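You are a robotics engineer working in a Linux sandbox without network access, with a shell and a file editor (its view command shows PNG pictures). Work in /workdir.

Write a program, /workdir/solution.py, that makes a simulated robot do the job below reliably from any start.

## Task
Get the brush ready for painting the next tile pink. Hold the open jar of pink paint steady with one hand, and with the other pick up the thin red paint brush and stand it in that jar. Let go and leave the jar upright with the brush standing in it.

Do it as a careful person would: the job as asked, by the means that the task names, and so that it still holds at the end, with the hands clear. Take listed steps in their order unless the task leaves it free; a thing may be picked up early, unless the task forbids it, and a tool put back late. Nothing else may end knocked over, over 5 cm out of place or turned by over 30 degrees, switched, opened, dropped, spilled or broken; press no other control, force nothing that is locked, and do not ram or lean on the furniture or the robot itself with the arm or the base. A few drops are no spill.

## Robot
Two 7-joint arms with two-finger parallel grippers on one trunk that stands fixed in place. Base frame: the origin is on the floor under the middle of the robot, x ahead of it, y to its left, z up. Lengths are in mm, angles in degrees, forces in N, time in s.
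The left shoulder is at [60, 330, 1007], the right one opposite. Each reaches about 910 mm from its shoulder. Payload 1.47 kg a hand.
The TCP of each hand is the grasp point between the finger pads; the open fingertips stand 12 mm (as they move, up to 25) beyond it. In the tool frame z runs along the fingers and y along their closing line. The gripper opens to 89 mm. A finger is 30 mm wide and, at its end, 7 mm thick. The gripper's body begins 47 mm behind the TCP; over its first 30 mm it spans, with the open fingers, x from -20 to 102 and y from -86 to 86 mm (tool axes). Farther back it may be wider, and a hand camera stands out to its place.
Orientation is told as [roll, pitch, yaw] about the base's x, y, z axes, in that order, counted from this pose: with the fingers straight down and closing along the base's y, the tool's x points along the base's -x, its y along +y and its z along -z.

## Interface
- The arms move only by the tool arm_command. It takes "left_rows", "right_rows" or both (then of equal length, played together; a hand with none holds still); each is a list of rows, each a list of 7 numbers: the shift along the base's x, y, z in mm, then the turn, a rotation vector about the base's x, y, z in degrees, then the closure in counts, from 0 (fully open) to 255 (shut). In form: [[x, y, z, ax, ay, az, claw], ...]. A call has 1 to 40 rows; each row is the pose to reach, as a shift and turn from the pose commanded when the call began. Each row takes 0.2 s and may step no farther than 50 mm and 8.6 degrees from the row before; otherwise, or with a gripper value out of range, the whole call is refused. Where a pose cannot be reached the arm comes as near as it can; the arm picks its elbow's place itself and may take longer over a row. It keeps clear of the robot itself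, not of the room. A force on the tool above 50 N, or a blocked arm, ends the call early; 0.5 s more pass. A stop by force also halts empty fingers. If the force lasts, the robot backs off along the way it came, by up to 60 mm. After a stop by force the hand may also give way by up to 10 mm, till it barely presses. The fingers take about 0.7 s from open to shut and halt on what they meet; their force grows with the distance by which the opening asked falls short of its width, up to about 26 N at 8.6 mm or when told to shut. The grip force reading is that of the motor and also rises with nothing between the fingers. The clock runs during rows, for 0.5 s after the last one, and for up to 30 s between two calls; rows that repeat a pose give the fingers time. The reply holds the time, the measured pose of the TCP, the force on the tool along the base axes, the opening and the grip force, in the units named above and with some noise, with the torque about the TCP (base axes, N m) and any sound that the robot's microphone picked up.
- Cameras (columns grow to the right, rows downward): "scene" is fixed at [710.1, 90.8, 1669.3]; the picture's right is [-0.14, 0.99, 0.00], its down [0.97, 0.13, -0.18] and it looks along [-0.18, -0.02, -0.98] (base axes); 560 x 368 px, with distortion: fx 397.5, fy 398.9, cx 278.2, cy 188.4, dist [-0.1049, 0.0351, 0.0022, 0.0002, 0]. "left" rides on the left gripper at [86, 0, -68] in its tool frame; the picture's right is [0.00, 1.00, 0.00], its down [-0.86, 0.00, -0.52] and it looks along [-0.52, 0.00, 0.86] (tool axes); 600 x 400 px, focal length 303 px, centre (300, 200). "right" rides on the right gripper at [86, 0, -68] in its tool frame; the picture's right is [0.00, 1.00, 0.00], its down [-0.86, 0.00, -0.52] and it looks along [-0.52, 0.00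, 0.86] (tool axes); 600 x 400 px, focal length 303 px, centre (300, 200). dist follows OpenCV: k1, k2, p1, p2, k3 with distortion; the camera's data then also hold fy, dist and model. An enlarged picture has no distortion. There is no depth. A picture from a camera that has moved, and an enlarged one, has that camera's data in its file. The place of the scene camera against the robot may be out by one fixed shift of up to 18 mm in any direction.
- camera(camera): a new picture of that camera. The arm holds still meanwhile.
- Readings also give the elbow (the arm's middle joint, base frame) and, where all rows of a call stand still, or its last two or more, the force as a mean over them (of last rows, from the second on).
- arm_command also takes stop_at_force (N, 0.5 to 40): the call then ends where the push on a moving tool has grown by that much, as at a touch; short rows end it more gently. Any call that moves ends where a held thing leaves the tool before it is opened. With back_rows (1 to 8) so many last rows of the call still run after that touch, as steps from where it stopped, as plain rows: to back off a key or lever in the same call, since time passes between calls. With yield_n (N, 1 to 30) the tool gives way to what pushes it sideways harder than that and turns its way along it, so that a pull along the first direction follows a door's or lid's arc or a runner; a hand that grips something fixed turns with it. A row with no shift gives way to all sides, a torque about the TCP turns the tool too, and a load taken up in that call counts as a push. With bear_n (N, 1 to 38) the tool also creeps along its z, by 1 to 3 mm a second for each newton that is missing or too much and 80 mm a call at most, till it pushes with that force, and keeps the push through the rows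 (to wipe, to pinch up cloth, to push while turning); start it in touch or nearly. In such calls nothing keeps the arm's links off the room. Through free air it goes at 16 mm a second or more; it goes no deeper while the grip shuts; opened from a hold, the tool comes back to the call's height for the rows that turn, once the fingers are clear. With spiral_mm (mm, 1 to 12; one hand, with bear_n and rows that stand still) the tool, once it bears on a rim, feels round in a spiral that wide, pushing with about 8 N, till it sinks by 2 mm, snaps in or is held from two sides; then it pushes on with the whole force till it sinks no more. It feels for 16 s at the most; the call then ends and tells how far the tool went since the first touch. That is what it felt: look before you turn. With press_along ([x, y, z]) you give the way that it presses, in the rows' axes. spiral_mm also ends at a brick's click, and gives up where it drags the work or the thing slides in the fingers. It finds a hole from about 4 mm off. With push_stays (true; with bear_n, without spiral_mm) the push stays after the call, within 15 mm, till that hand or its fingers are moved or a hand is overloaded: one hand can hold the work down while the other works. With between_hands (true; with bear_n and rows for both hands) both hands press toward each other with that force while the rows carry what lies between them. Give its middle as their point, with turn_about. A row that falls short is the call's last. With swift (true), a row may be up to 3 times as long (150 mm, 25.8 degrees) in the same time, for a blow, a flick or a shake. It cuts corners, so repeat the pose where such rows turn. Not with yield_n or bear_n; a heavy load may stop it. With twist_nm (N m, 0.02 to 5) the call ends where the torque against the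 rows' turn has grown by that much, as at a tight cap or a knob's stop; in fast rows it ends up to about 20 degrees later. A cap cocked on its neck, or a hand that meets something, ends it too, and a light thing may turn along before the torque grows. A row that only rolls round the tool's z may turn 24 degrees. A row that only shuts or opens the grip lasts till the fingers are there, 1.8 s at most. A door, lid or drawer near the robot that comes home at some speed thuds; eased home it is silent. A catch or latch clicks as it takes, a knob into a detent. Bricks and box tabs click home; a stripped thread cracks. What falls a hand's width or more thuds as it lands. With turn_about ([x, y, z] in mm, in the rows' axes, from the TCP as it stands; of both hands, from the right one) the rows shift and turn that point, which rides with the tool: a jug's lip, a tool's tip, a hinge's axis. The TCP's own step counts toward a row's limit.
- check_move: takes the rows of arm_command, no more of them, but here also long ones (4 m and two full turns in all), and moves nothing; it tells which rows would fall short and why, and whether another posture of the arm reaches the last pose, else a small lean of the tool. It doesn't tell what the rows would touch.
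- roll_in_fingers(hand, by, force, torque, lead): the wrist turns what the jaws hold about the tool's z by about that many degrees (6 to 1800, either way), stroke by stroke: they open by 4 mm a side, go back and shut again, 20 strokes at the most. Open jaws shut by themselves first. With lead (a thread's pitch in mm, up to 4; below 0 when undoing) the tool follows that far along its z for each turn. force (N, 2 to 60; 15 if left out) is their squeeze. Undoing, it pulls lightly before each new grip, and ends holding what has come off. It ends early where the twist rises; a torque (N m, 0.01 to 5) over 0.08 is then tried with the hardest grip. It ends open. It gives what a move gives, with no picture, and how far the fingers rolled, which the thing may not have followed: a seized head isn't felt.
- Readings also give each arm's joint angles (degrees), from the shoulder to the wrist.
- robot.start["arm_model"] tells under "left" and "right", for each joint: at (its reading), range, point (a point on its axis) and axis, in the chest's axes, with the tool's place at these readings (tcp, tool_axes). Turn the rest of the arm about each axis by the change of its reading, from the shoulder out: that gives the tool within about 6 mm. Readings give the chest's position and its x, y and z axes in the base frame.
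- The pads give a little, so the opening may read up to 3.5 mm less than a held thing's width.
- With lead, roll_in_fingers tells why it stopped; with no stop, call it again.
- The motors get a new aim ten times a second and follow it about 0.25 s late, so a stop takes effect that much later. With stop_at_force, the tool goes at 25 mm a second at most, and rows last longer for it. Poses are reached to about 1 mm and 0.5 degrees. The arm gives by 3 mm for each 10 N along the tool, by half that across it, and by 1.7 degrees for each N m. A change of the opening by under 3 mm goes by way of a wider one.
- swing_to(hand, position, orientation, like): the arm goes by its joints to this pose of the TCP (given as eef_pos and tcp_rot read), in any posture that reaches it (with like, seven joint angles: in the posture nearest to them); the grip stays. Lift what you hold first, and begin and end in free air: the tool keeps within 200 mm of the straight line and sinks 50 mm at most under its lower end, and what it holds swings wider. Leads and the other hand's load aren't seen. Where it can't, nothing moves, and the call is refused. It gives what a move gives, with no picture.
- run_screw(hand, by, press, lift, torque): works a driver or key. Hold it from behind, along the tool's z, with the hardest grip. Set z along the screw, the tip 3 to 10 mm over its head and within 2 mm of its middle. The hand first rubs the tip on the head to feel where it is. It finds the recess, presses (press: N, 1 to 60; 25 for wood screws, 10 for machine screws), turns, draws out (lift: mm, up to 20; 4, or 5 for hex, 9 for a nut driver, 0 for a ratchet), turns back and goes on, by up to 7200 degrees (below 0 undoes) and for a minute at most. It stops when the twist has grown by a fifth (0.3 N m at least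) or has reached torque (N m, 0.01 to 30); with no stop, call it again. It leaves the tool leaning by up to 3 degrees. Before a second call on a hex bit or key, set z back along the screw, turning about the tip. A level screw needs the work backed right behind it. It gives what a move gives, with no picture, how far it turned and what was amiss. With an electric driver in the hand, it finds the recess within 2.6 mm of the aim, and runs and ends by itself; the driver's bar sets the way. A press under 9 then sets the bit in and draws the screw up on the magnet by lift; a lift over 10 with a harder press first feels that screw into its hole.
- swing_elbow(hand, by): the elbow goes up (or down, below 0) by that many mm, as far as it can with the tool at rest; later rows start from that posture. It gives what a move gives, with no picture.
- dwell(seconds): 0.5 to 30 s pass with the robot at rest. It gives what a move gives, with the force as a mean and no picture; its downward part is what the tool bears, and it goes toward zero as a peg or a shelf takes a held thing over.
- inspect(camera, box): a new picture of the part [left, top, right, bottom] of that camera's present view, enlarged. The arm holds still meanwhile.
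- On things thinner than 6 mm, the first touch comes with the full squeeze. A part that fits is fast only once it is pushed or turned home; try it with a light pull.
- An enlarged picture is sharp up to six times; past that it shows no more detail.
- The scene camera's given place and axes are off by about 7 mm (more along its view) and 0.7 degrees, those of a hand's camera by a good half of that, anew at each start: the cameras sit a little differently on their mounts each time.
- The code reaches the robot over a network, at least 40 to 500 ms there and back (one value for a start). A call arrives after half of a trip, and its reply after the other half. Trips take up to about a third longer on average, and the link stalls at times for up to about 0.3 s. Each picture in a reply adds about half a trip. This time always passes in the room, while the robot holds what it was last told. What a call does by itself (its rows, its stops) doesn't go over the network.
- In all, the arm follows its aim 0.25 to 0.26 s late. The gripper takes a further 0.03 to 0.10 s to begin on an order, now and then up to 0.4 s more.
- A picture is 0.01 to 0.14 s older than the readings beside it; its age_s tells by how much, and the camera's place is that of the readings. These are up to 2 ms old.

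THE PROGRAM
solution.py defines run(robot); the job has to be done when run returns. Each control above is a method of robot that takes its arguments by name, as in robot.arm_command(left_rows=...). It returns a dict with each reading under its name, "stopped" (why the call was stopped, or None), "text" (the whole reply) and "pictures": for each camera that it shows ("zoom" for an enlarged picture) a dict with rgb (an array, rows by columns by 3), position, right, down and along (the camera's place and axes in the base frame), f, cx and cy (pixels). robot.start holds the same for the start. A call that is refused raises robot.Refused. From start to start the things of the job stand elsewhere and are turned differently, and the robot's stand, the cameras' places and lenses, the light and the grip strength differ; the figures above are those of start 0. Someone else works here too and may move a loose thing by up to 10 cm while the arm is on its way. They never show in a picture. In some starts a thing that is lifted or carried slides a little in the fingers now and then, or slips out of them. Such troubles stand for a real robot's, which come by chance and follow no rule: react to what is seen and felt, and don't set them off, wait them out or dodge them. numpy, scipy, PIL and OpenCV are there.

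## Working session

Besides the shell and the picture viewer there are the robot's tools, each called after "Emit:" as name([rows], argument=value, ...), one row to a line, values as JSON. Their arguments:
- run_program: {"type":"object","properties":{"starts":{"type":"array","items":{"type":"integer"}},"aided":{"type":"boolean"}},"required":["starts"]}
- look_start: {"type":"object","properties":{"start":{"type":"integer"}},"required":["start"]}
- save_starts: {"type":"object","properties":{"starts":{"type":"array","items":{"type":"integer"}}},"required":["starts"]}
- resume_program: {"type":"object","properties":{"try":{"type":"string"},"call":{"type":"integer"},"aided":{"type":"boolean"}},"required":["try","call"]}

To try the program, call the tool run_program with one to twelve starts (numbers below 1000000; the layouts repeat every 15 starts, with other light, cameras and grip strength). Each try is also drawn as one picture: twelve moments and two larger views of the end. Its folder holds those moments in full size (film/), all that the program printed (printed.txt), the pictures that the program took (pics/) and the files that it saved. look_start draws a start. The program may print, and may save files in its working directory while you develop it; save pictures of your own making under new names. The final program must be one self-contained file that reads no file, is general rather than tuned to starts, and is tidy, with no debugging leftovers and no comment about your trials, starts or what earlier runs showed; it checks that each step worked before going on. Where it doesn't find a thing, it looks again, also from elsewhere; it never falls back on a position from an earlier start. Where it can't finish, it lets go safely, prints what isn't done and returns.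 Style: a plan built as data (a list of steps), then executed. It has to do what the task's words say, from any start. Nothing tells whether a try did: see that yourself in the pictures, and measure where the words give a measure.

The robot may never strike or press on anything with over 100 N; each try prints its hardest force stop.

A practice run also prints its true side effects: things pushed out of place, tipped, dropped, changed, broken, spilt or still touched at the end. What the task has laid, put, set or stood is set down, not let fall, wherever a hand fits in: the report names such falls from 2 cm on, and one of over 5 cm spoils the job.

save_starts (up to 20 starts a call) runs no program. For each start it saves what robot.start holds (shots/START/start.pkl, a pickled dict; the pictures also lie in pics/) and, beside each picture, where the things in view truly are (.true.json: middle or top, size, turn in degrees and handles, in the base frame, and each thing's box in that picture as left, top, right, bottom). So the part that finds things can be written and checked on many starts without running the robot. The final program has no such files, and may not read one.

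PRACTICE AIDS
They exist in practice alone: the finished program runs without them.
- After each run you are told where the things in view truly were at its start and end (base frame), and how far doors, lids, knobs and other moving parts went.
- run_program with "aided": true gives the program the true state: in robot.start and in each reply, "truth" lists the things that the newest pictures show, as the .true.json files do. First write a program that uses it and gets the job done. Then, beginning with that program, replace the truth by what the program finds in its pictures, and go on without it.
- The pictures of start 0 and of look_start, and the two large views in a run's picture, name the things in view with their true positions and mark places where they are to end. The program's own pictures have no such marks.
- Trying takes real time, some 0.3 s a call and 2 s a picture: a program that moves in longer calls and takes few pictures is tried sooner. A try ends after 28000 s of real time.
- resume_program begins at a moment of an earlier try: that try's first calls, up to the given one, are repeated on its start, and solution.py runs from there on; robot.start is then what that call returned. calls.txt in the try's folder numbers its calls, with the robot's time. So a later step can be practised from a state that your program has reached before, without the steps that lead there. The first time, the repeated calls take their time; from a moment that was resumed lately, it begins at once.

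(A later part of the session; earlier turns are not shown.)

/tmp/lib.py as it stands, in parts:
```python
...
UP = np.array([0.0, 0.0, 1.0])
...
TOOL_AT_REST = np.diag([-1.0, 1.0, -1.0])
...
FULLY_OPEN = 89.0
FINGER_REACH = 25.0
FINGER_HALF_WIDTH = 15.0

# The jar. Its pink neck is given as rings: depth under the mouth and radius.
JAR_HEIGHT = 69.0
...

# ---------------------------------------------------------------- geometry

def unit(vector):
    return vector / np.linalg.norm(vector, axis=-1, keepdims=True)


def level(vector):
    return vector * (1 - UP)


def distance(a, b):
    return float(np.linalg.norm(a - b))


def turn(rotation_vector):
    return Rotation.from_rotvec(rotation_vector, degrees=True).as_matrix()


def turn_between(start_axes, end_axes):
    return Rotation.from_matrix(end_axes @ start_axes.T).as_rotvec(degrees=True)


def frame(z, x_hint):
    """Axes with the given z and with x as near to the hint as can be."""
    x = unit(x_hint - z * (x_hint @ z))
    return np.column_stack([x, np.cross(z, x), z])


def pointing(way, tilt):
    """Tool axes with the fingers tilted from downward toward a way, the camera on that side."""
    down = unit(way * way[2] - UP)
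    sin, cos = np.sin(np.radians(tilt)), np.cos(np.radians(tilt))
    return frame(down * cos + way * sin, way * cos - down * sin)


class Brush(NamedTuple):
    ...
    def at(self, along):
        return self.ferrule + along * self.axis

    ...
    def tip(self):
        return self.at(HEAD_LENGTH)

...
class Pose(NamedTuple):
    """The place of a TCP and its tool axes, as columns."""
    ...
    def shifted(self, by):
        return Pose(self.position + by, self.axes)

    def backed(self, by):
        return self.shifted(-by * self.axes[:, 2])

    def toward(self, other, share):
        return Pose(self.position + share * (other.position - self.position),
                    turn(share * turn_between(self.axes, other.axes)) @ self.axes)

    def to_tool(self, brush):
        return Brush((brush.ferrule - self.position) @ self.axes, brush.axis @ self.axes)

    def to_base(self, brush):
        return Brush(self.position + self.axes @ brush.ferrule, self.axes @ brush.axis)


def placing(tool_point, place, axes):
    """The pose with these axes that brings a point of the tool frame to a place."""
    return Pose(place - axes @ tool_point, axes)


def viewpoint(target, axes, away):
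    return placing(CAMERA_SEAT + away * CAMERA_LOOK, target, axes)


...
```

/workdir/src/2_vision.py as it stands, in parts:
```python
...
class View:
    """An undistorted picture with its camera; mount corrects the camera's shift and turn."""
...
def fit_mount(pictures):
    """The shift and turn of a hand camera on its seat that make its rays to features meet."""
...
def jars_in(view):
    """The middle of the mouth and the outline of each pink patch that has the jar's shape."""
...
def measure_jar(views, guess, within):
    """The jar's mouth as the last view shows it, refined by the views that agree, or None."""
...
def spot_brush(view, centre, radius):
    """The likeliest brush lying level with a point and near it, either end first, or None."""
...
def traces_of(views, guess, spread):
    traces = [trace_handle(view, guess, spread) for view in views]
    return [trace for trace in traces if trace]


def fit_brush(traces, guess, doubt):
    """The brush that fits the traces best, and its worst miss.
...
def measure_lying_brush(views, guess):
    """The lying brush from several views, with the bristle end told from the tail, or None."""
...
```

```bash
cd /workdir && python3 - <<'E'
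s=open('src/1_head.py').read()
a=s.index('# The jar. Its pink'); b=s.index('# ---------------------------------------------------------------- geometry')
s=s[:a]+'''# The arms: how high and how far from a shoulder they can work, and an untwisted posture.
WORK_HEIGHTS = (680.0, 950.0)
WORK_REACH = 1000.0
EASY_POSTURE = (35.0, 0.0, 130.0, 0.0, -35.0, 0.0)

# The jar. Its pink neck is given as rings: depth under the mouth and radius.
JAR_HEIGHT = 69.0
JAR_DEPTH = 66.0
JAR_WIDTH = 47.5
JAR_NECK = ((0.0, 22.7), (10.0, 23.4), (30.0, 24.4))
JAR_GRIP_DEPTH = 18.0
JAR_OPENING = 74.0
JAR_SQUEEZE = 6.0

# The brush, measured from where its red handle meets the ferrule.
HANDLE_LENGTH = 158.5
HEAD_LENGTH = 44.5
HANDLE_RADIUS = 3.2
BRUSH_GRIP_PLACES = (-102.0, -114.0, -90.0)
BRUSH_GRIP_TILT = 45.0
BRUSH_OPENING = 12.0

# The brush in the jar: its lean, and how far its tip stands beyond the jar's axis.
LEAN = 22.0
TIP_OFFSET = 14.0

# Where a hand looks from: heading inward of its line from the shoulder, tilt, roll, distance.
JAR_VIEWS = ((-5, 45, 0, 330), (35, 55, 0, 240), (5, 75, 0, 280))
BRUSH_VIEWS = ((-15, 15, 15, 350), (50, 25, -15, 280), (15, 40, 0, 300))

# Ways to hold the jar (heading, tilt) and the brush in it (heading, roll), the best first.
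JAR_STANCES = ((20, 80), (10, 80), (0, 80), (20, 68), (5, 68), (-10, 80))
BRUSH_STANCES = ((30, 40), (20, 30), (40, 50), (15, 15), (10, 30), (45, 40), (0, 15))

TRIES_PER_STEP = 4


class Setback(Exception):
    """A step did not work; the plan takes the job up again at an earlier step."""


class Slipped(Setback):
    """The brush has left the fingers."""


'''+s[b:]
s=s.replace('''def placing(''','''def finger_corner(axes):
    """The lowest point of the fingertips, in the tool frame."""
    return np.array([-FINGER_HALF_WIDTH * np.clip(5 * axes[2, 0], -1, 1), 0.0, FINGER_REACH])


def aligning(held, axis, finger_way):
    """Tool axes that turn a held brush along an axis, with the fingers slanting toward a way."""
    return frame(axis, finger_way) @ frame(held.axis, np.array([0.0, 0.0, 1.0])).T


def placing(''')
open('src/1_head.py','w').write(s)
E
cat > src/3_hand.py <<'E'

def measure_raised_brush(views, guess, pivot, trust):
    """The brush near a guess about whose pivot it may have slid and turned, or None."""
    def doubt(brush):
        return trust * np.r_[np.cross(brush.axis, guess.at(pivot) - brush.ferrule) / 2,
                             (brush.at(pivot) - guess.at(pivot)) / 6,
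                             (brush.axis - guess.axis) / 0.06]

    traces = traces_of(views, guess, 25)
    if len(traces) < len(views):
        return None
    brush, miss = fit_brush(traces, guess, doubt)
    return brush if miss < 3 else None


# ---------------------------------------------------------------- the hands

class Hand:
    """One arm with its gripper and its camera."""

    def __init__(self, robot, side):
        self.robot, self.side, self.reply = robot, side, robot.start
        self.shoulder = np.add(robot.start["chest position"],
                               robot.start["arm_model"][side]["point"][0])
        self.inward = -np.sign(self.shoulder[1])
        self.opening = self.gap
        self.mount, self.album = np.zeros(6), []

    @property
    def pose(self):
        turned = Rotation.from_euler("xyz", self.reply[f"{self.side}_tcp_rot"], degrees=True)
        return Pose(np.array(self.reply[f"{self.side}_eef_pos"]), turned.as_matrix() @ TOOL_AT_REST)

    @property
    def gap(self):
        return self.reply[f"{self.side}_finger_gap"]

    def way_to(self, place, heading=0.0):
        """The level direction from the shoulder to a place, turned inward by a heading."""
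        return turn(self.inward * heading * UP) @ unit(level(place - self.shoulder))

    def rows(self, start, poses):
        closure = int(np.clip(round(255 * (1 - self.opening / FULLY_OPEN)), 0, 255))
        rows, turned = [], np.zeros(3)
        for pose in poses:
            short = turn_between(start.axes, pose.axes)
            turned = short if distance(short, turned) < 180 else short - 360 * unit(short)
            rows.append([*(pose.position - start.position).tolist(), *turned.tolist(), closure])
        return {f"{self.side}_rows": rows}

    def path(self, goals, step, angle):
        poses = [self.pose]
        for goal in goals:
            last = poses[-1]
            count = 1 + int(max(distance(goal.position, last.position) / step,
                                np.linalg.norm(turn_between(last.axes, goal.axes)) / angle))
            poses += [last.toward(goal, (k + 1) / count) for k in range(count)]
        return poses

    def can_follow(self, *goals):
        start, *poses = self.path(goals, 60, 15)
        return "fall short" not in self.robot.check_move(**self.rows(start, poses[:40]))["text"]

    def move(self, *goals, step=30, **guard):
        """Go straight from goal to goal and settle; tell whether a guard's touch ended it."""
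        poses = self.path(goals, step, 7) + [goals[-1]] * 2
        for first in range(1, len(poses), 24):
            rows = self.rows(poses[first - 1], poses[first:first + 24])
            self.reply = self.robot.arm_command(**rows, **guard)
            stopped = self.reply["stopped"]
            if stopped:
                self.reply = self.robot.dwell(seconds=0.5)
                if "as was asked" in stopped:
                    return True
                raise (Slipped if "left the tool" in stopped else Setback)(stopped)
        if distance(self.pose.position, goals[-1].position) > 5:
            raise Setback(f"the {self.side} hand fell short of its goal")
        return False

    def swing(self, *choices):
        """Go by the joints to the first of these poses that the arm can take."""
        for pose in choices:
            way = self.way_to(pose.backed(250).position)
            posture = [float(self.inward * np.degrees(np.arctan2(way[1], way[0]))), *EASY_POSTURE]
            angles = Rotation.from_matrix(pose.axes @ TOOL_AT_REST.T).as_euler("xyz", degrees=True)
            try:
                stopped = self.robot.swing_to(hand=self.side, position=pose.position.tolist(),
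                                              orientation=angles.tolist(), like=posture)["stopped"]
            except self.robot.Refused:
                continue
            self.reply = self.robot.dwell(seconds=0.5)
            if stopped:
                raise Setback(stopped)
            return pose
        raise Setback(f"the {self.side} hand cannot reach the place")

    def open_to(self, opening):
        self.opening = opening
        self.reply = self.robot.arm_command(**self.rows(self.pose, [self.pose] * 3))

    def look(self):
        return View(self.robot.camera(camera=self.side)["pictures"][self.side], self.mount)

    def look_and_calibrate(self):
        """Add a picture to the album, refit the camera's mount and return the album's views."""
        self.album.append(self.robot.camera(camera=self.side)["pictures"][self.side])
        if len(self.album) >= 3:
            self.mount = fit_mount(self.album)
        return [View(picture, self.mount) for picture in self.album]

    def face(self, target, heading, tilt, roll, away):
        """Aim the camera at a target, with more tilt where the reach calls for it."""
        way = self.way_to(target, heading)
        rolled = turn(self.inward * roll * way)
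        self.swing(*[viewpoint(target, rolled @ pointing(way, tilt + more), away)
                     for more in (0, 15, -15, 30, 45)])

    def survey(self, target, viewpoints):
        self.album = []
        for place in viewpoints:
            self.face(target, *place)
            views = self.look_and_calibrate()
        return views

    def look_around(self, places):
        """Views from where the hand is, of the whole scene, and then from over each place."""
        yield self.look()
        yield View(self.robot.camera(camera="scene")["pictures"]["scene"])
        for place in places:
            self.face(place, 0, 30, 0, 380)
            yield self.look()

E
cat > src/4_job.py <<'E'

# ---------------------------------------------------------------- the job

class Job:
    """What is known of the jar and the brush, and the steps that work on them."""

    def __init__(self, robot):
        self.jar_hand, self.brush_hand = Hand(robot, "left"), Hand(robot, "right")
        self.mouth = None       # the middle of the jar's mouth
        self.brush = None       # the brush where it was last seen
        self.home = None        # the brush where it lay at first
        self.held = None        # the brush in the tool frame, while it is held
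        self.pinch = None       # where along the brush the fingers hold it
        self.stance = None
        self.holds_jar = False
        self.attempt = 0        # how often the present step has failed

    def in_turn(self, choices):
        """The choices, beginning with another one at each attempt."""
        first = self.attempt % len(choices)
        return choices[first:] + choices[:first]

    # The jar

    def find_jar(self):
        hand = self.jar_hand
        lookouts = [np.array([700.0, y, np.mean(WORK_HEIGHTS)]) for y in (150, -50, 400)]
        for view in hand.look_around(lookouts):
            for guess, _ in jars_in(view):
                if (WORK_HEIGHTS[0] < guess[2] < WORK_HEIGHTS[1]
                        and distance(guess, hand.shoulder) < WORK_REACH):
                    self.mouth = measure_jar(hand.survey(guess - 30 * UP, JAR_VIEWS), guess, 150)
                    if self.mouth is not None:
                        return
        raise Setback("the jar of pink paint is not to be seen")

    def jar_grip(self, axes):
        return Pose(self.mouth - JAR_GRIP_DEPTH * UP, axes).backed(5)

    def confirm_jar(self, views, within):
        mouth = measure_jar(views, self.mouth, within)
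        if mouth is None:
            raise Setback("the jar does not stand where it stood")
        return mouth

    def hold_jar(self):
        hand = self.jar_hand
        hand.open_to(JAR_OPENING)
        grips = [self.jar_grip(pointing(hand.way_to(self.mouth, heading), tilt))
                 for heading, tilt in self.in_turn(JAR_STANCES)]
        grip = next((grip for grip in grips if hand.can_follow(
            grip.backed(120).shifted(50 * UP), grip.backed(75), grip.backed(-8))), None)
        if grip is None:
            raise Setback("the jar is out of reach")
        clear = grip.backed(120).shifted(50 * UP)
        hand.move(clear)
        try:
            self.confirm_jar([hand.look()], 15)
            if hand.move(grip.backed(75), stop_at_force=4):
                raise Setback("the hand met something on its way to the jar")
            self.mouth = self.confirm_jar(hand.look_and_calibrate(), 10)
            if hand.move(self.jar_grip(grip.axes), stop_at_force=3):
                raise Setback("the fingers met something beside the jar")
            self.confirm_jar([hand.look()], 8)
            hand.open_to(JAR_WIDTH + 5)
            hand.open_to(JAR_WIDTH - JAR_SQUEEZE)
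            if abs(hand.gap - JAR_WIDTH) > 4:
                raise Setback("the fingers did not close on the jar")
        except Setback:
            hand.open_to(JAR_OPENING)
            hand.move(grip.backed(75), clear, step=15)
            raise
        across = hand.pose.axes[:, 1]
        self.mouth += across * ((hand.pose.position - self.mouth) @ across)
        self.holds_jar = True

    def release_jar(self):
        hand = self.jar_hand
        if self.holds_jar:
            hand.open_to(JAR_WIDTH + 5)
            hand.open_to(JAR_OPENING)
            if hand.gap < JAR_OPENING - 8:
                raise Setback("the fingers do not open from the jar")
            self.holds_jar = False
            hand.move(hand.pose.backed(75), hand.pose.backed(130).shifted(50 * UP), step=15)

    # The lying brush

    def find_brush(self):
        hand = self.brush_hand
        height = self.mouth[2] - JAR_HEIGHT + HANDLE_RADIUS
        if self.held:
            self.lay_brush_down()
        self.raise_brush_hand()
        lookouts = [np.array([550.0, y, height]) for y in (-100, -300, 50)]
        for view in hand.look_around([self.home.middle, *lookouts] if self.home else lookouts):
            guess = spot_brush(view, lookouts[0], 450)
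            if guess:
                views = hand.survey(guess.middle, BRUSH_VIEWS)
                guess = spot_brush(views[-1], guess.middle, 230)
                self.brush = guess and measure_lying_brush(views, guess)
                if self.brush:
                    return
        raise Setback("the red brush is not to be seen")

    def raise_brush_hand(self):
        pose = self.brush_hand.pose
        rise = self.mouth[2] + 90 - pose.position[2]
        if rise > 0:
            self.brush_hand.move(pose.shifted(rise * UP))

    def over_brush(self, axes, height):
        return placing(finger_corner(axes), self.brush.at(self.pinch) + height * UP, axes)

    def confirm_brush(self):
        brush = measure_lying_brush(self.brush_hand.look_and_calibrate(), self.brush)
        if not brush or distance(brush.ferrule, self.brush.ferrule) > 15:
            raise Setback("the brush does not lie where it lay")
        self.brush = brush

    def grip_brush(self, axes):
        """From above it, bring the fingertips down beside the lying handle and pinch it."""
        hand = self.brush_hand
        hand.open_to(BRUSH_OPENING)
        self.confirm_brush()
        if hand.move(self.over_brush(axes, 22), stop_at_force=4):
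            raise Setback("the hand met something above the brush")
        self.confirm_brush()
        hand.move(self.over_brush(axes, 16))
        hand.move(self.over_brush(axes, -2 * HANDLE_RADIUS), step=2, stop_at_force=3)
        if hand.pose.position[2] > self.over_brush(axes, 2).position[2]:
            raise Setback("the fingers met something beside the brush")
        hand.open_to(0)
        if not HANDLE_RADIUS < hand.gap < 2.5 * HANDLE_RADIUS:
            hand.open_to(BRUSH_OPENING)
            raise Setback("the fingers did not close on the brush")
        self.held = hand.pose.to_tool(self.brush)
        self.home = self.home or self.brush

    def lay_brush_down(self):
        """Lay the held brush where it lay at first."""
        hand = self.brush_hand
        axes = aligning(self.held, unit(level(self.home.axis)), -UP)
        rest = placing(self.held.middle, self.home.middle, axes)
        height = max(self.mouth[2] + 15 - hand.pose.to_base(self.held).tip[2], 0)
        hand.move(hand.pose.shifted(height * UP), rest.shifted(80 * UP), rest.shifted(25 * UP))
        hand.move(rest.shifted(-8 * UP), step=2, stop_at_force=3)
        hand.open_to(BRUSH_OPENING)
        self.held = None
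        self.raise_brush_hand()

    def pick_up_brush(self):
        hand = self.brush_hand
        self.pinch = self.in_turn(BRUSH_GRIP_PLACES)[0]
        axes = pointing(self.brush.axis, BRUSH_GRIP_TILT)
        hand.swing(self.over_brush(axes, 90), self.over_brush(axes, 70))
        grip = self.over_brush(axes, -HANDLE_RADIUS)
        self.choose_stance(grip, grip.to_tool(self.brush))
        self.grip_brush(axes)
        hand.move(hand.pose.shifted(35 * UP), step=12)
        self.check_grip(hand)

    # The held brush

    def check_grip(self, *hands):
        """See with these hands' cameras how the brush now sits in the fingers."""
        pose = self.brush_hand.pose
        if self.brush_hand.gap < HANDLE_RADIUS / 2:
            raise Slipped("the fingers are empty")
        views = [hand.look() for hand in hands]
        brush = measure_raised_brush(views, pose.to_base(self.held), self.pinch, 1.0)
        if not brush:
            raise Setback("the brush is not to be seen in the fingers")
        self.brush, self.held = brush, pose.to_tool(brush)

    def upright(self, held, tip):
        """The pose that has the held brush at its lean, bristles down, with its tip at a place."""
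        hand, (heading, roll) = self.brush_hand, self.stance
        upper_side, _, axis = pointing(hand.way_to(self.mouth, heading), LEAN).T
        axes = aligning(held, axis, turn(hand.inward * roll * axis) @ upper_side)
        return placing(held.tip, tip, axes)

    def in_jar(self, held, depth):
        """The pose with the tip so deep under the mouth; it nears the far wall as it sinks."""
        way = self.brush_hand.way_to(self.mouth, self.stance[0])
        offset = TIP_OFFSET * np.clip(depth / JAR_DEPTH, 0, 1)
        return self.upright(held, self.mouth - depth * UP + offset * way)

    def way_to_jar(self, held):
        """The poses that turn the brush upright low over the table and bring it over the jar."""
        home = self.home or self.brush
        along = unit(level(self.mouth - home.middle))
        inboard = frame(along, level(home.middle))[:, 0]
        turning = home.middle + 70 * inboard + 45 * UP
        lying = placing(held.middle, turning, aligning(held, unit(level(home.axis)), -UP))
        over = self.mouth + 25 * UP
        return [lying, self.upright(held, turning + 60 * along + 15 * UP),
                self.upright(held, over - 130 * along + 50 * inboard), self.upright(held, over)]

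    def choose_stance(self, start, held):
        for self.stance in BRUSH_STANCES:
            end = self.in_jar(held, JAR_DEPTH + 5)
            if self.brush_hand.can_follow(start, *self.way_to_jar(held), end, end.backed(100)):
                return
        raise Setback("the arm cannot carry the brush from there to the jar")

    def carry_brush(self):
        hand = self.brush_hand
        self.choose_stance(hand.pose, self.held)
        for leg in (slice(0, 2), slice(2, 3), slice(3, 4)):
            hand.move(*self.way_to_jar(self.held)[leg], step=20)
            self.check_grip(hand)

    def stand_brush(self):
        hand = self.brush_hand
        for depth in (-6, 25):
            if hand.move(self.in_jar(self.held, depth), step=5, stop_at_force=2.5):
                raise Setback("the brush met something at the jar's mouth")
            self.check_grip(hand, self.jar_hand)
        hand.move(self.in_jar(self.held, JAR_DEPTH), step=3, stop_at_force=2.5)
        self.brush = hand.pose.to_base(self.held)
        if self.brush.tip[2] > self.mouth[2] - JAR_DEPTH + 12:
            raise Setback("the brush does not reach the jar's floor")

    def release_brush(self):
        hand = self.brush_hand
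        hand.open_to(BRUSH_OPENING)
        hand.open_to(2 * BRUSH_OPENING)
        self.held = None
        hand.move(hand.pose.backed(100), step=10)
        self.confirm_standing()

    def confirm_standing(self):
        views = [self.brush_hand.look(), self.jar_hand.look()]
        brush = measure_raised_brush(views, self.brush, 0.0, 0.1)
        if not brush or brush.axis[2] > -np.cos(np.radians(40)):
            raise Setback("the brush is not seen standing")
        at_rim = brush.at((self.mouth[2] - brush.ferrule[2]) / brush.axis[2])
        if distance(at_rim, self.mouth) > JAR_WIDTH / 2:
            raise Setback("the brush stands outside the jar")

    def check_result(self):
        self.confirm_jar([self.jar_hand.look()], 15)
        self.confirm_standing()

    def let_go_safely(self):
        ...


class Step(NamedTuple):
    goal: str
    action: Callable
    retry_from: Callable


PLAN = [
    Step("find the jar of pink paint", Job.find_jar, Job.find_jar),
    Step("hold the jar steady", Job.hold_jar, Job.find_jar),
    Step("find the thin red brush", Job.find_brush, Job.find_brush),
    Step("pick up the brush", Job.pick_up_brush, Job.find_brush),
    Step("carry the brush over the jar", Job.carry_brush, Job.find_brush),
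    Step("stand the brush in the jar", Job.stand_brush, Job.stand_brush),
    Step("let go of the brush", Job.release_brush, Job.find_brush),
    Step("let go of the jar", Job.release_jar, Job.release_jar),
    Step("see the jar upright with the brush in it", Job.check_result, Job.check_result),
]


def run(robot):
    job, index = Job(robot), 0
    actions, failures = [step.action for step in PLAN], [0] * len(PLAN)
    while index < len(PLAN):
        step, job.attempt = PLAN[index], failures[index]
        try:
            step.action(job)
            index += 1
        except (Setback, robot.Refused) as trouble:
            print(f"Could not {step.goal}: {trouble}")
            slipped = isinstance(trouble, Slipped)
            if slipped:
                job.held = None
            failures[index] += 1
            if failures[index] == TRIES_PER_STEP:
                job.let_go_safely()
                print("Not done:", "; ".join(step.goal for step in PLAN[index:]))
                return
            index = actions.index(Job.find_brush if slipped else step.retry_from)
    print("Done: the brush stands in the upright jar and both hands are clear.")
E
cat > dev/wrap.py <<'E'


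# ---- development wrapper
import pickle as _pk, time as _tm, traceback as _tb
np.set_printoptions(precision=1,suppress=True,linewidth=220)
_run=run
class _Spy:
    def __init__(s,r):
        s._r=r; s.start=r.start; s.Refused=r.Refused; s.n=0; s.f=open('log.txt','w'); s.T={}; s.note(r.start)
    def note(s,rep):
        t=rep.get('truth') or []
        t=t['things'] if isinstance(t,dict) else t
        for x in t:
            if x['name'] in('paint jar','fine paint brush'): s.T[x['name'][0]]=x
    def w(s,*a): print(*a,file=s.f,flush=True)
    def __getattr__(s,name):
        def call(**kw):
            s.n+=1
            a={k:(f'{len(v)}x{np.array(v[-1])}' if k.endswith('rows') else np.array(v) if isinstance(v,list) else v) for k,v in kw.items()}
            a=' '.join(f'{k}={v}' for k,v in a.items() if k!='like')
            try: rep=getattr(s._r,name)(**kw)
            except s.Refused as e: s.w(s.n,name,a,'REFUSED',e); raise
            h=kw.get('hand') or ('left' if 'left_rows' in kw else 'right' if 'right_rows' in kw else None)
            if name=='check_move': s.w(s.n,name,a,rep['text'][-170:])
            elif h: s.w(s.n,name,a,'| t',rep['time'],rep[h+'_eef_pos'],'F',rep[h+'_contact_force'],'gap',rep[h+'_finger_gap'],'q',np.round(rep[h+'_joint angles']).astype(int),(rep['stopped'] or '')[:110])
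            elif name in('camera','inspect'):
                s.note(rep); s.w(s.n,name,a,*[(k,x['centre'],x['yaw'],x['tilt']) for k,x in s.T.items()])
            return rep
        return call
def run(robot):
    spy=_Spy(robot)
    def wrap(name):
        f=getattr(Job,name)
        def g(j,*a,**k):
            spy.w('>>',name)
            try: return f(j,*a,**k)
            except Exception as e: spy.w('!!',name,repr(e)); raise
            finally:
                o=['<<',name,'mouth',j.mouth]
                if j.brush: o+=['brush',j.brush.middle,'hdg',round(float(np.degrees(np.arctan2(*j.brush.axis[1::-1]))),1),'tilt',round(float(np.degrees(np.arccos(j.brush.axis[2]))),1)]
                if j.held: o+=['held',j.held.tip,np.round(j.held.axis*100)]
                if j.mouth is not None and 'p' in spy.T: o+=['JERR',j.mouth-34.5*UP-spy.T['p']['centre']]
                if j.brush and 'f' in spy.T: o+=['BERR',j.brush.middle-spy.T['f']['centre']]
                spy.w(*o)
                _pk.dump({'left':j.jar_hand.mount,'right':j.brush_hand.mount},open('mounts.pkl','wb'))
        setattr(Job,name,g); return f,g
    m=dict(wrap(n) for n in {s.action.__name__ for s in PLAN}|{'check_grip','confirm_brush','grip_brush','lay_brush_down'})
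    PLAN[:]=[Step(s.goal,m[s.action],m[s.retry_from]) for s in PLAN]
    try: _run(spy)
    except Exception: spy.w(_tb.format_exc()); raise
E
cat > mk.sh <<'E'
cd /workdir
cat src/1_head.py src/2_vision.py src/3_hand.py src/4_job.py > /tmp/lib.py
cp /tmp/lib.py solution.py
[ "$1" = dev ] && cat dev/wrap.py >> solution.py
python3 -c "import solution" && wc -l solution.py
E
sh mk.sh dev
```

```text
899 solution.py
```

Emit:
run_program(starts=[1,6,7], aided=true)

```text
start 1: the program ran to its end; ended at 223 s after 159 calls; force stops 0; side effects: pink jar is still touched; picture: runs/005_start1/film.png
truly, at the start (base frame, mm): paint jar middle [779.0, 120.0, 754.0], turned -119.0 degrees; fine paint brush middle [545.0, -126.0, 723.0], turned -43.0 degrees; sanding disc middle [540.0, -235.0, 720.0], turned -135.0 degrees; folding palette middle [592.0, -172.0, 728.0], turned -135.0 degrees; spray bottle button middle [629.0, -399.0, 861.0], slid to -0.0 (shut 0.0, open 4.0); flat paint brush middle [610.0, -273.0, 737.0], turned -70.0 degrees; spray head middle [629.0, -399.0, 788.0], turned -115.0 degrees; palette lid middle [665.0, -246.0, 725.0], turned to 180.0 degrees (shut 0.0, open 180.0); spray bottle middle [629.0, -399.0, 780.0], turned -115.0 degrees; marker middle [652.0, -344.0, 729.0], turned -48.0 degrees; round paint brush middle [717.0, -223.0, 736.0], turned 97.0 degrees; marker cap middle [706.0, -296.0, 730.0], turned -48.0 degrees; cutting mat middle [746.0, -159.0, 721.0], turned -135.0 degrees; paint tube middle [690.0, -362.0, 729.0], turned -98.0 degrees; bear dish middle [724.0, -27.0, 736.0], turned -139.0 degrees; piglet tile middle [759.0, -133.0, 730.0], turned -143.0 degrees
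truly, at the end (base frame, mm): paint jar middle [778.0, 119.0, 755.0], turned -118.0 degrees; fine paint brush middle [769.0, 91.0, 813.0], turned 128.0 degrees; paint pot cap middle [826.0, 44.0, 763.0], turned 10.0 degrees; paint pot middle [826.0, 44.0, 746.0], turned 10.0 degrees; paint pot cap middle [803.0, 18.0, 763.0], turned 19.0 degrees; paint pot middle [803.0, 18.0, 746.0], turned 19.0 degrees; paint pot cap middle [851.0, 23.0, 763.0], turned 1.0 degrees; paint pot middle [851.0, 23.0, 746.0], turned 1.0 degrees; bubble wrap middle [897.0, 180.0, 724.0], its own corners [[921.0, 230.0, 739.0], [857.0, 154.0, 735.0], [876.0, 131.0, 738.0], [939.0, 206.0, 735.0]], 90% lying open; paint pot cap middle [876.0, 1.0, 763.0], turned -8.0 degrees; paint pot middle [876.0, 1.0, 746.0], turned -8.0 degrees; bear dish middle [724.0, -27.0, 736.0], turned -139.0 degrees; panda tile middle [804.0, -38.0, 730.0], turned -137.0 degrees; paint pot rack middle [876.0, -23.0, 733.0], turned -131.0 degrees; paint pot cap middle [900.0, -21.0, 763.0], turned -17.0 degrees; paint pot middle [900.0, -21.0, 746.0], turned -17.0 degrees
truly, parts that move: spray bottle button slides from 0 (shut) to 4 (open) mm: -0 at the start, -0 to -0 on the way, -0 at the end; palette lid turns from 0 (shut) to 180 (open) degrees: 180 at the start, 180 to 180 on the way, 180 at the end
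Could not let go of the brush: the brush is not seen standing
Could not find the thin red brush: the red brush is not to be seen
Could not find the thin red brush: the red brush is not to be seen
Could not find the thin red brush: the red brush is not to be seen
Could not find the thin red brush: the red brush is not to be seen
Not done: find the thin red brush; pick up the brush; carry the brush over the jar; stand the brush in the jar; let go of the brush; let go of the jar; see the jar upright with the brush in it

start 6: the program ran to its end; ended at 105 s after 69 calls; force stops 0; side effects: none; picture: runs/005_start6/film.png
truly, at the start (base frame, mm): paint jar middle [841.0, 157.0, 756.0], turned 127.0 degrees; fine paint brush middle [581.0, -90.0, 723.0], turned -43.0 degrees; sanding disc middle [575.0, -200.0, 720.0], turned -135.0 degrees; spray bottle button middle [665.0, -364.0, 861.0], slid to -0.0 (shut 0.0, open 4.0)
truly, at the end (base frame, mm): paint jar middle [842.0, 158.0, 756.0], turned 127.0 degrees; fine paint brush middle [824.0, 139.0, 816.0], turned 127.0 degrees; paint pot cap middle [838.0, 53.0, 763.0], turned 19.0 degrees; bear dish middle [759.0, 8.0, 736.0], turned -139.0 degrees; paint pot cap middle [862.0, 80.0, 763.0], turned 10.0 degrees; paint pot middle [838.0, 53.0, 746.0], turned 19.0 degrees; paint pot middle [862.0, 80.0, 746.0], turned 10.0 degrees; paint pot cap middle [886.0, 58.0, 763.0], turned 1.0 degrees; panda tile middle [839.0, -2.0, 730.0], turned -137.0 degrees; bubble wrap middle [933.0, 215.0, 724.0], its own corners [[956.0, 265.0, 739.0], [893.0, 189.0, 735.0], [911.0, 166.0, 738.0], [974.0, 241.0, 735.0]], 90% lying open; paint pot cap middle [911.0, 36.0, 763.0], turned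 -8.0 degrees; piglet tile middle [794.0, -98.0, 730.0], turned -143.0 degrees; paint pot middle [911.0, 36.0, 746.0], turned -8.0 degrees; paint pot cap middle [936.0, 15.0, 763.0], turned -17.0 degrees; paint pot rack middle [912.0, 12.0, 733.0], turned -131.0 degrees; cow tile middle [890.0, -43.0, 730.0], turned -147.0 degrees
truly, parts that move: spray bottle button slides from 0 (shut) to 4 (open) mm: -0 at the start, -0 to -0 on the way, -0 at the end
Done: the brush stands in the upright jar and both hands are clear.

start 7: the program ran to its end; ended at 111 s after 70 calls; force stops 0; side effects: none; picture: runs/005_start7/film.png
truly, at the start (base frame, mm): paint jar middle [833.0, 173.0, 754.0], turned 32.0 degrees; fine paint brush middle [581.0, -91.0, 723.0], turned -43.0 degrees; sanding disc middle [575.0, -200.0, 720.0], turned -135.0 degrees
truly, at the end (base frame, mm): paint jar middle [832.0, 171.0, 754.0], turned 32.0 degrees; fine paint brush middle [817.0, 146.0, 814.0], turned 135.0 degrees; paint pot cap middle [838.0, 53.0, 763.0], turned 19.0 degrees; bear dish middle [759.0, 8.0, 736.0], turned -139.0 degrees; paint pot cap middle [862.0, 79.0, 763.0], turned 10.0 degrees; paint pot middle [838.0, 53.0, 746.0], turned 19.0 degrees; paint pot middle [862.0, 79.0, 746.0], turned 10.0 degrees; paint pot cap middle [886.0, 58.0, 763.0], turned 1.0 degrees; panda tile middle [839.0, -2.0, 730.0], turned -137.0 degrees; paint pot cap middle [911.0, 36.0, 763.0], turned -8.0 degrees; bubble wrap middle [933.0, 215.0, 724.0], its own corners [[956.0, 265.0, 739.0], [893.0, 189.0, 735.0], [911.0, 166.0, 738.0], [974.0, 241.0, 735.0]], 90% lying open; paint pot middle [911.0, 36.0, 746.0], turned -8.0 degrees; piglet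 tile middle [794.0, -98.0, 730.0], turned -143.0 degrees; paint pot cap middle [936.0, 14.0, 763.0], turned -17.0 degrees; paint pot rack middle [912.0, 12.0, 733.0], turned -131.0 degrees; cow tile middle [890.0, -44.0, 730.0], turned -147.0 degrees
truly, parts that move: palette lid turns from 0 (shut) to 180 (open) degrees: 180 at the start, 180 to 180 on the way, 180 at the end
Done: the brush stands in the upright jar and both hands are clear.
```

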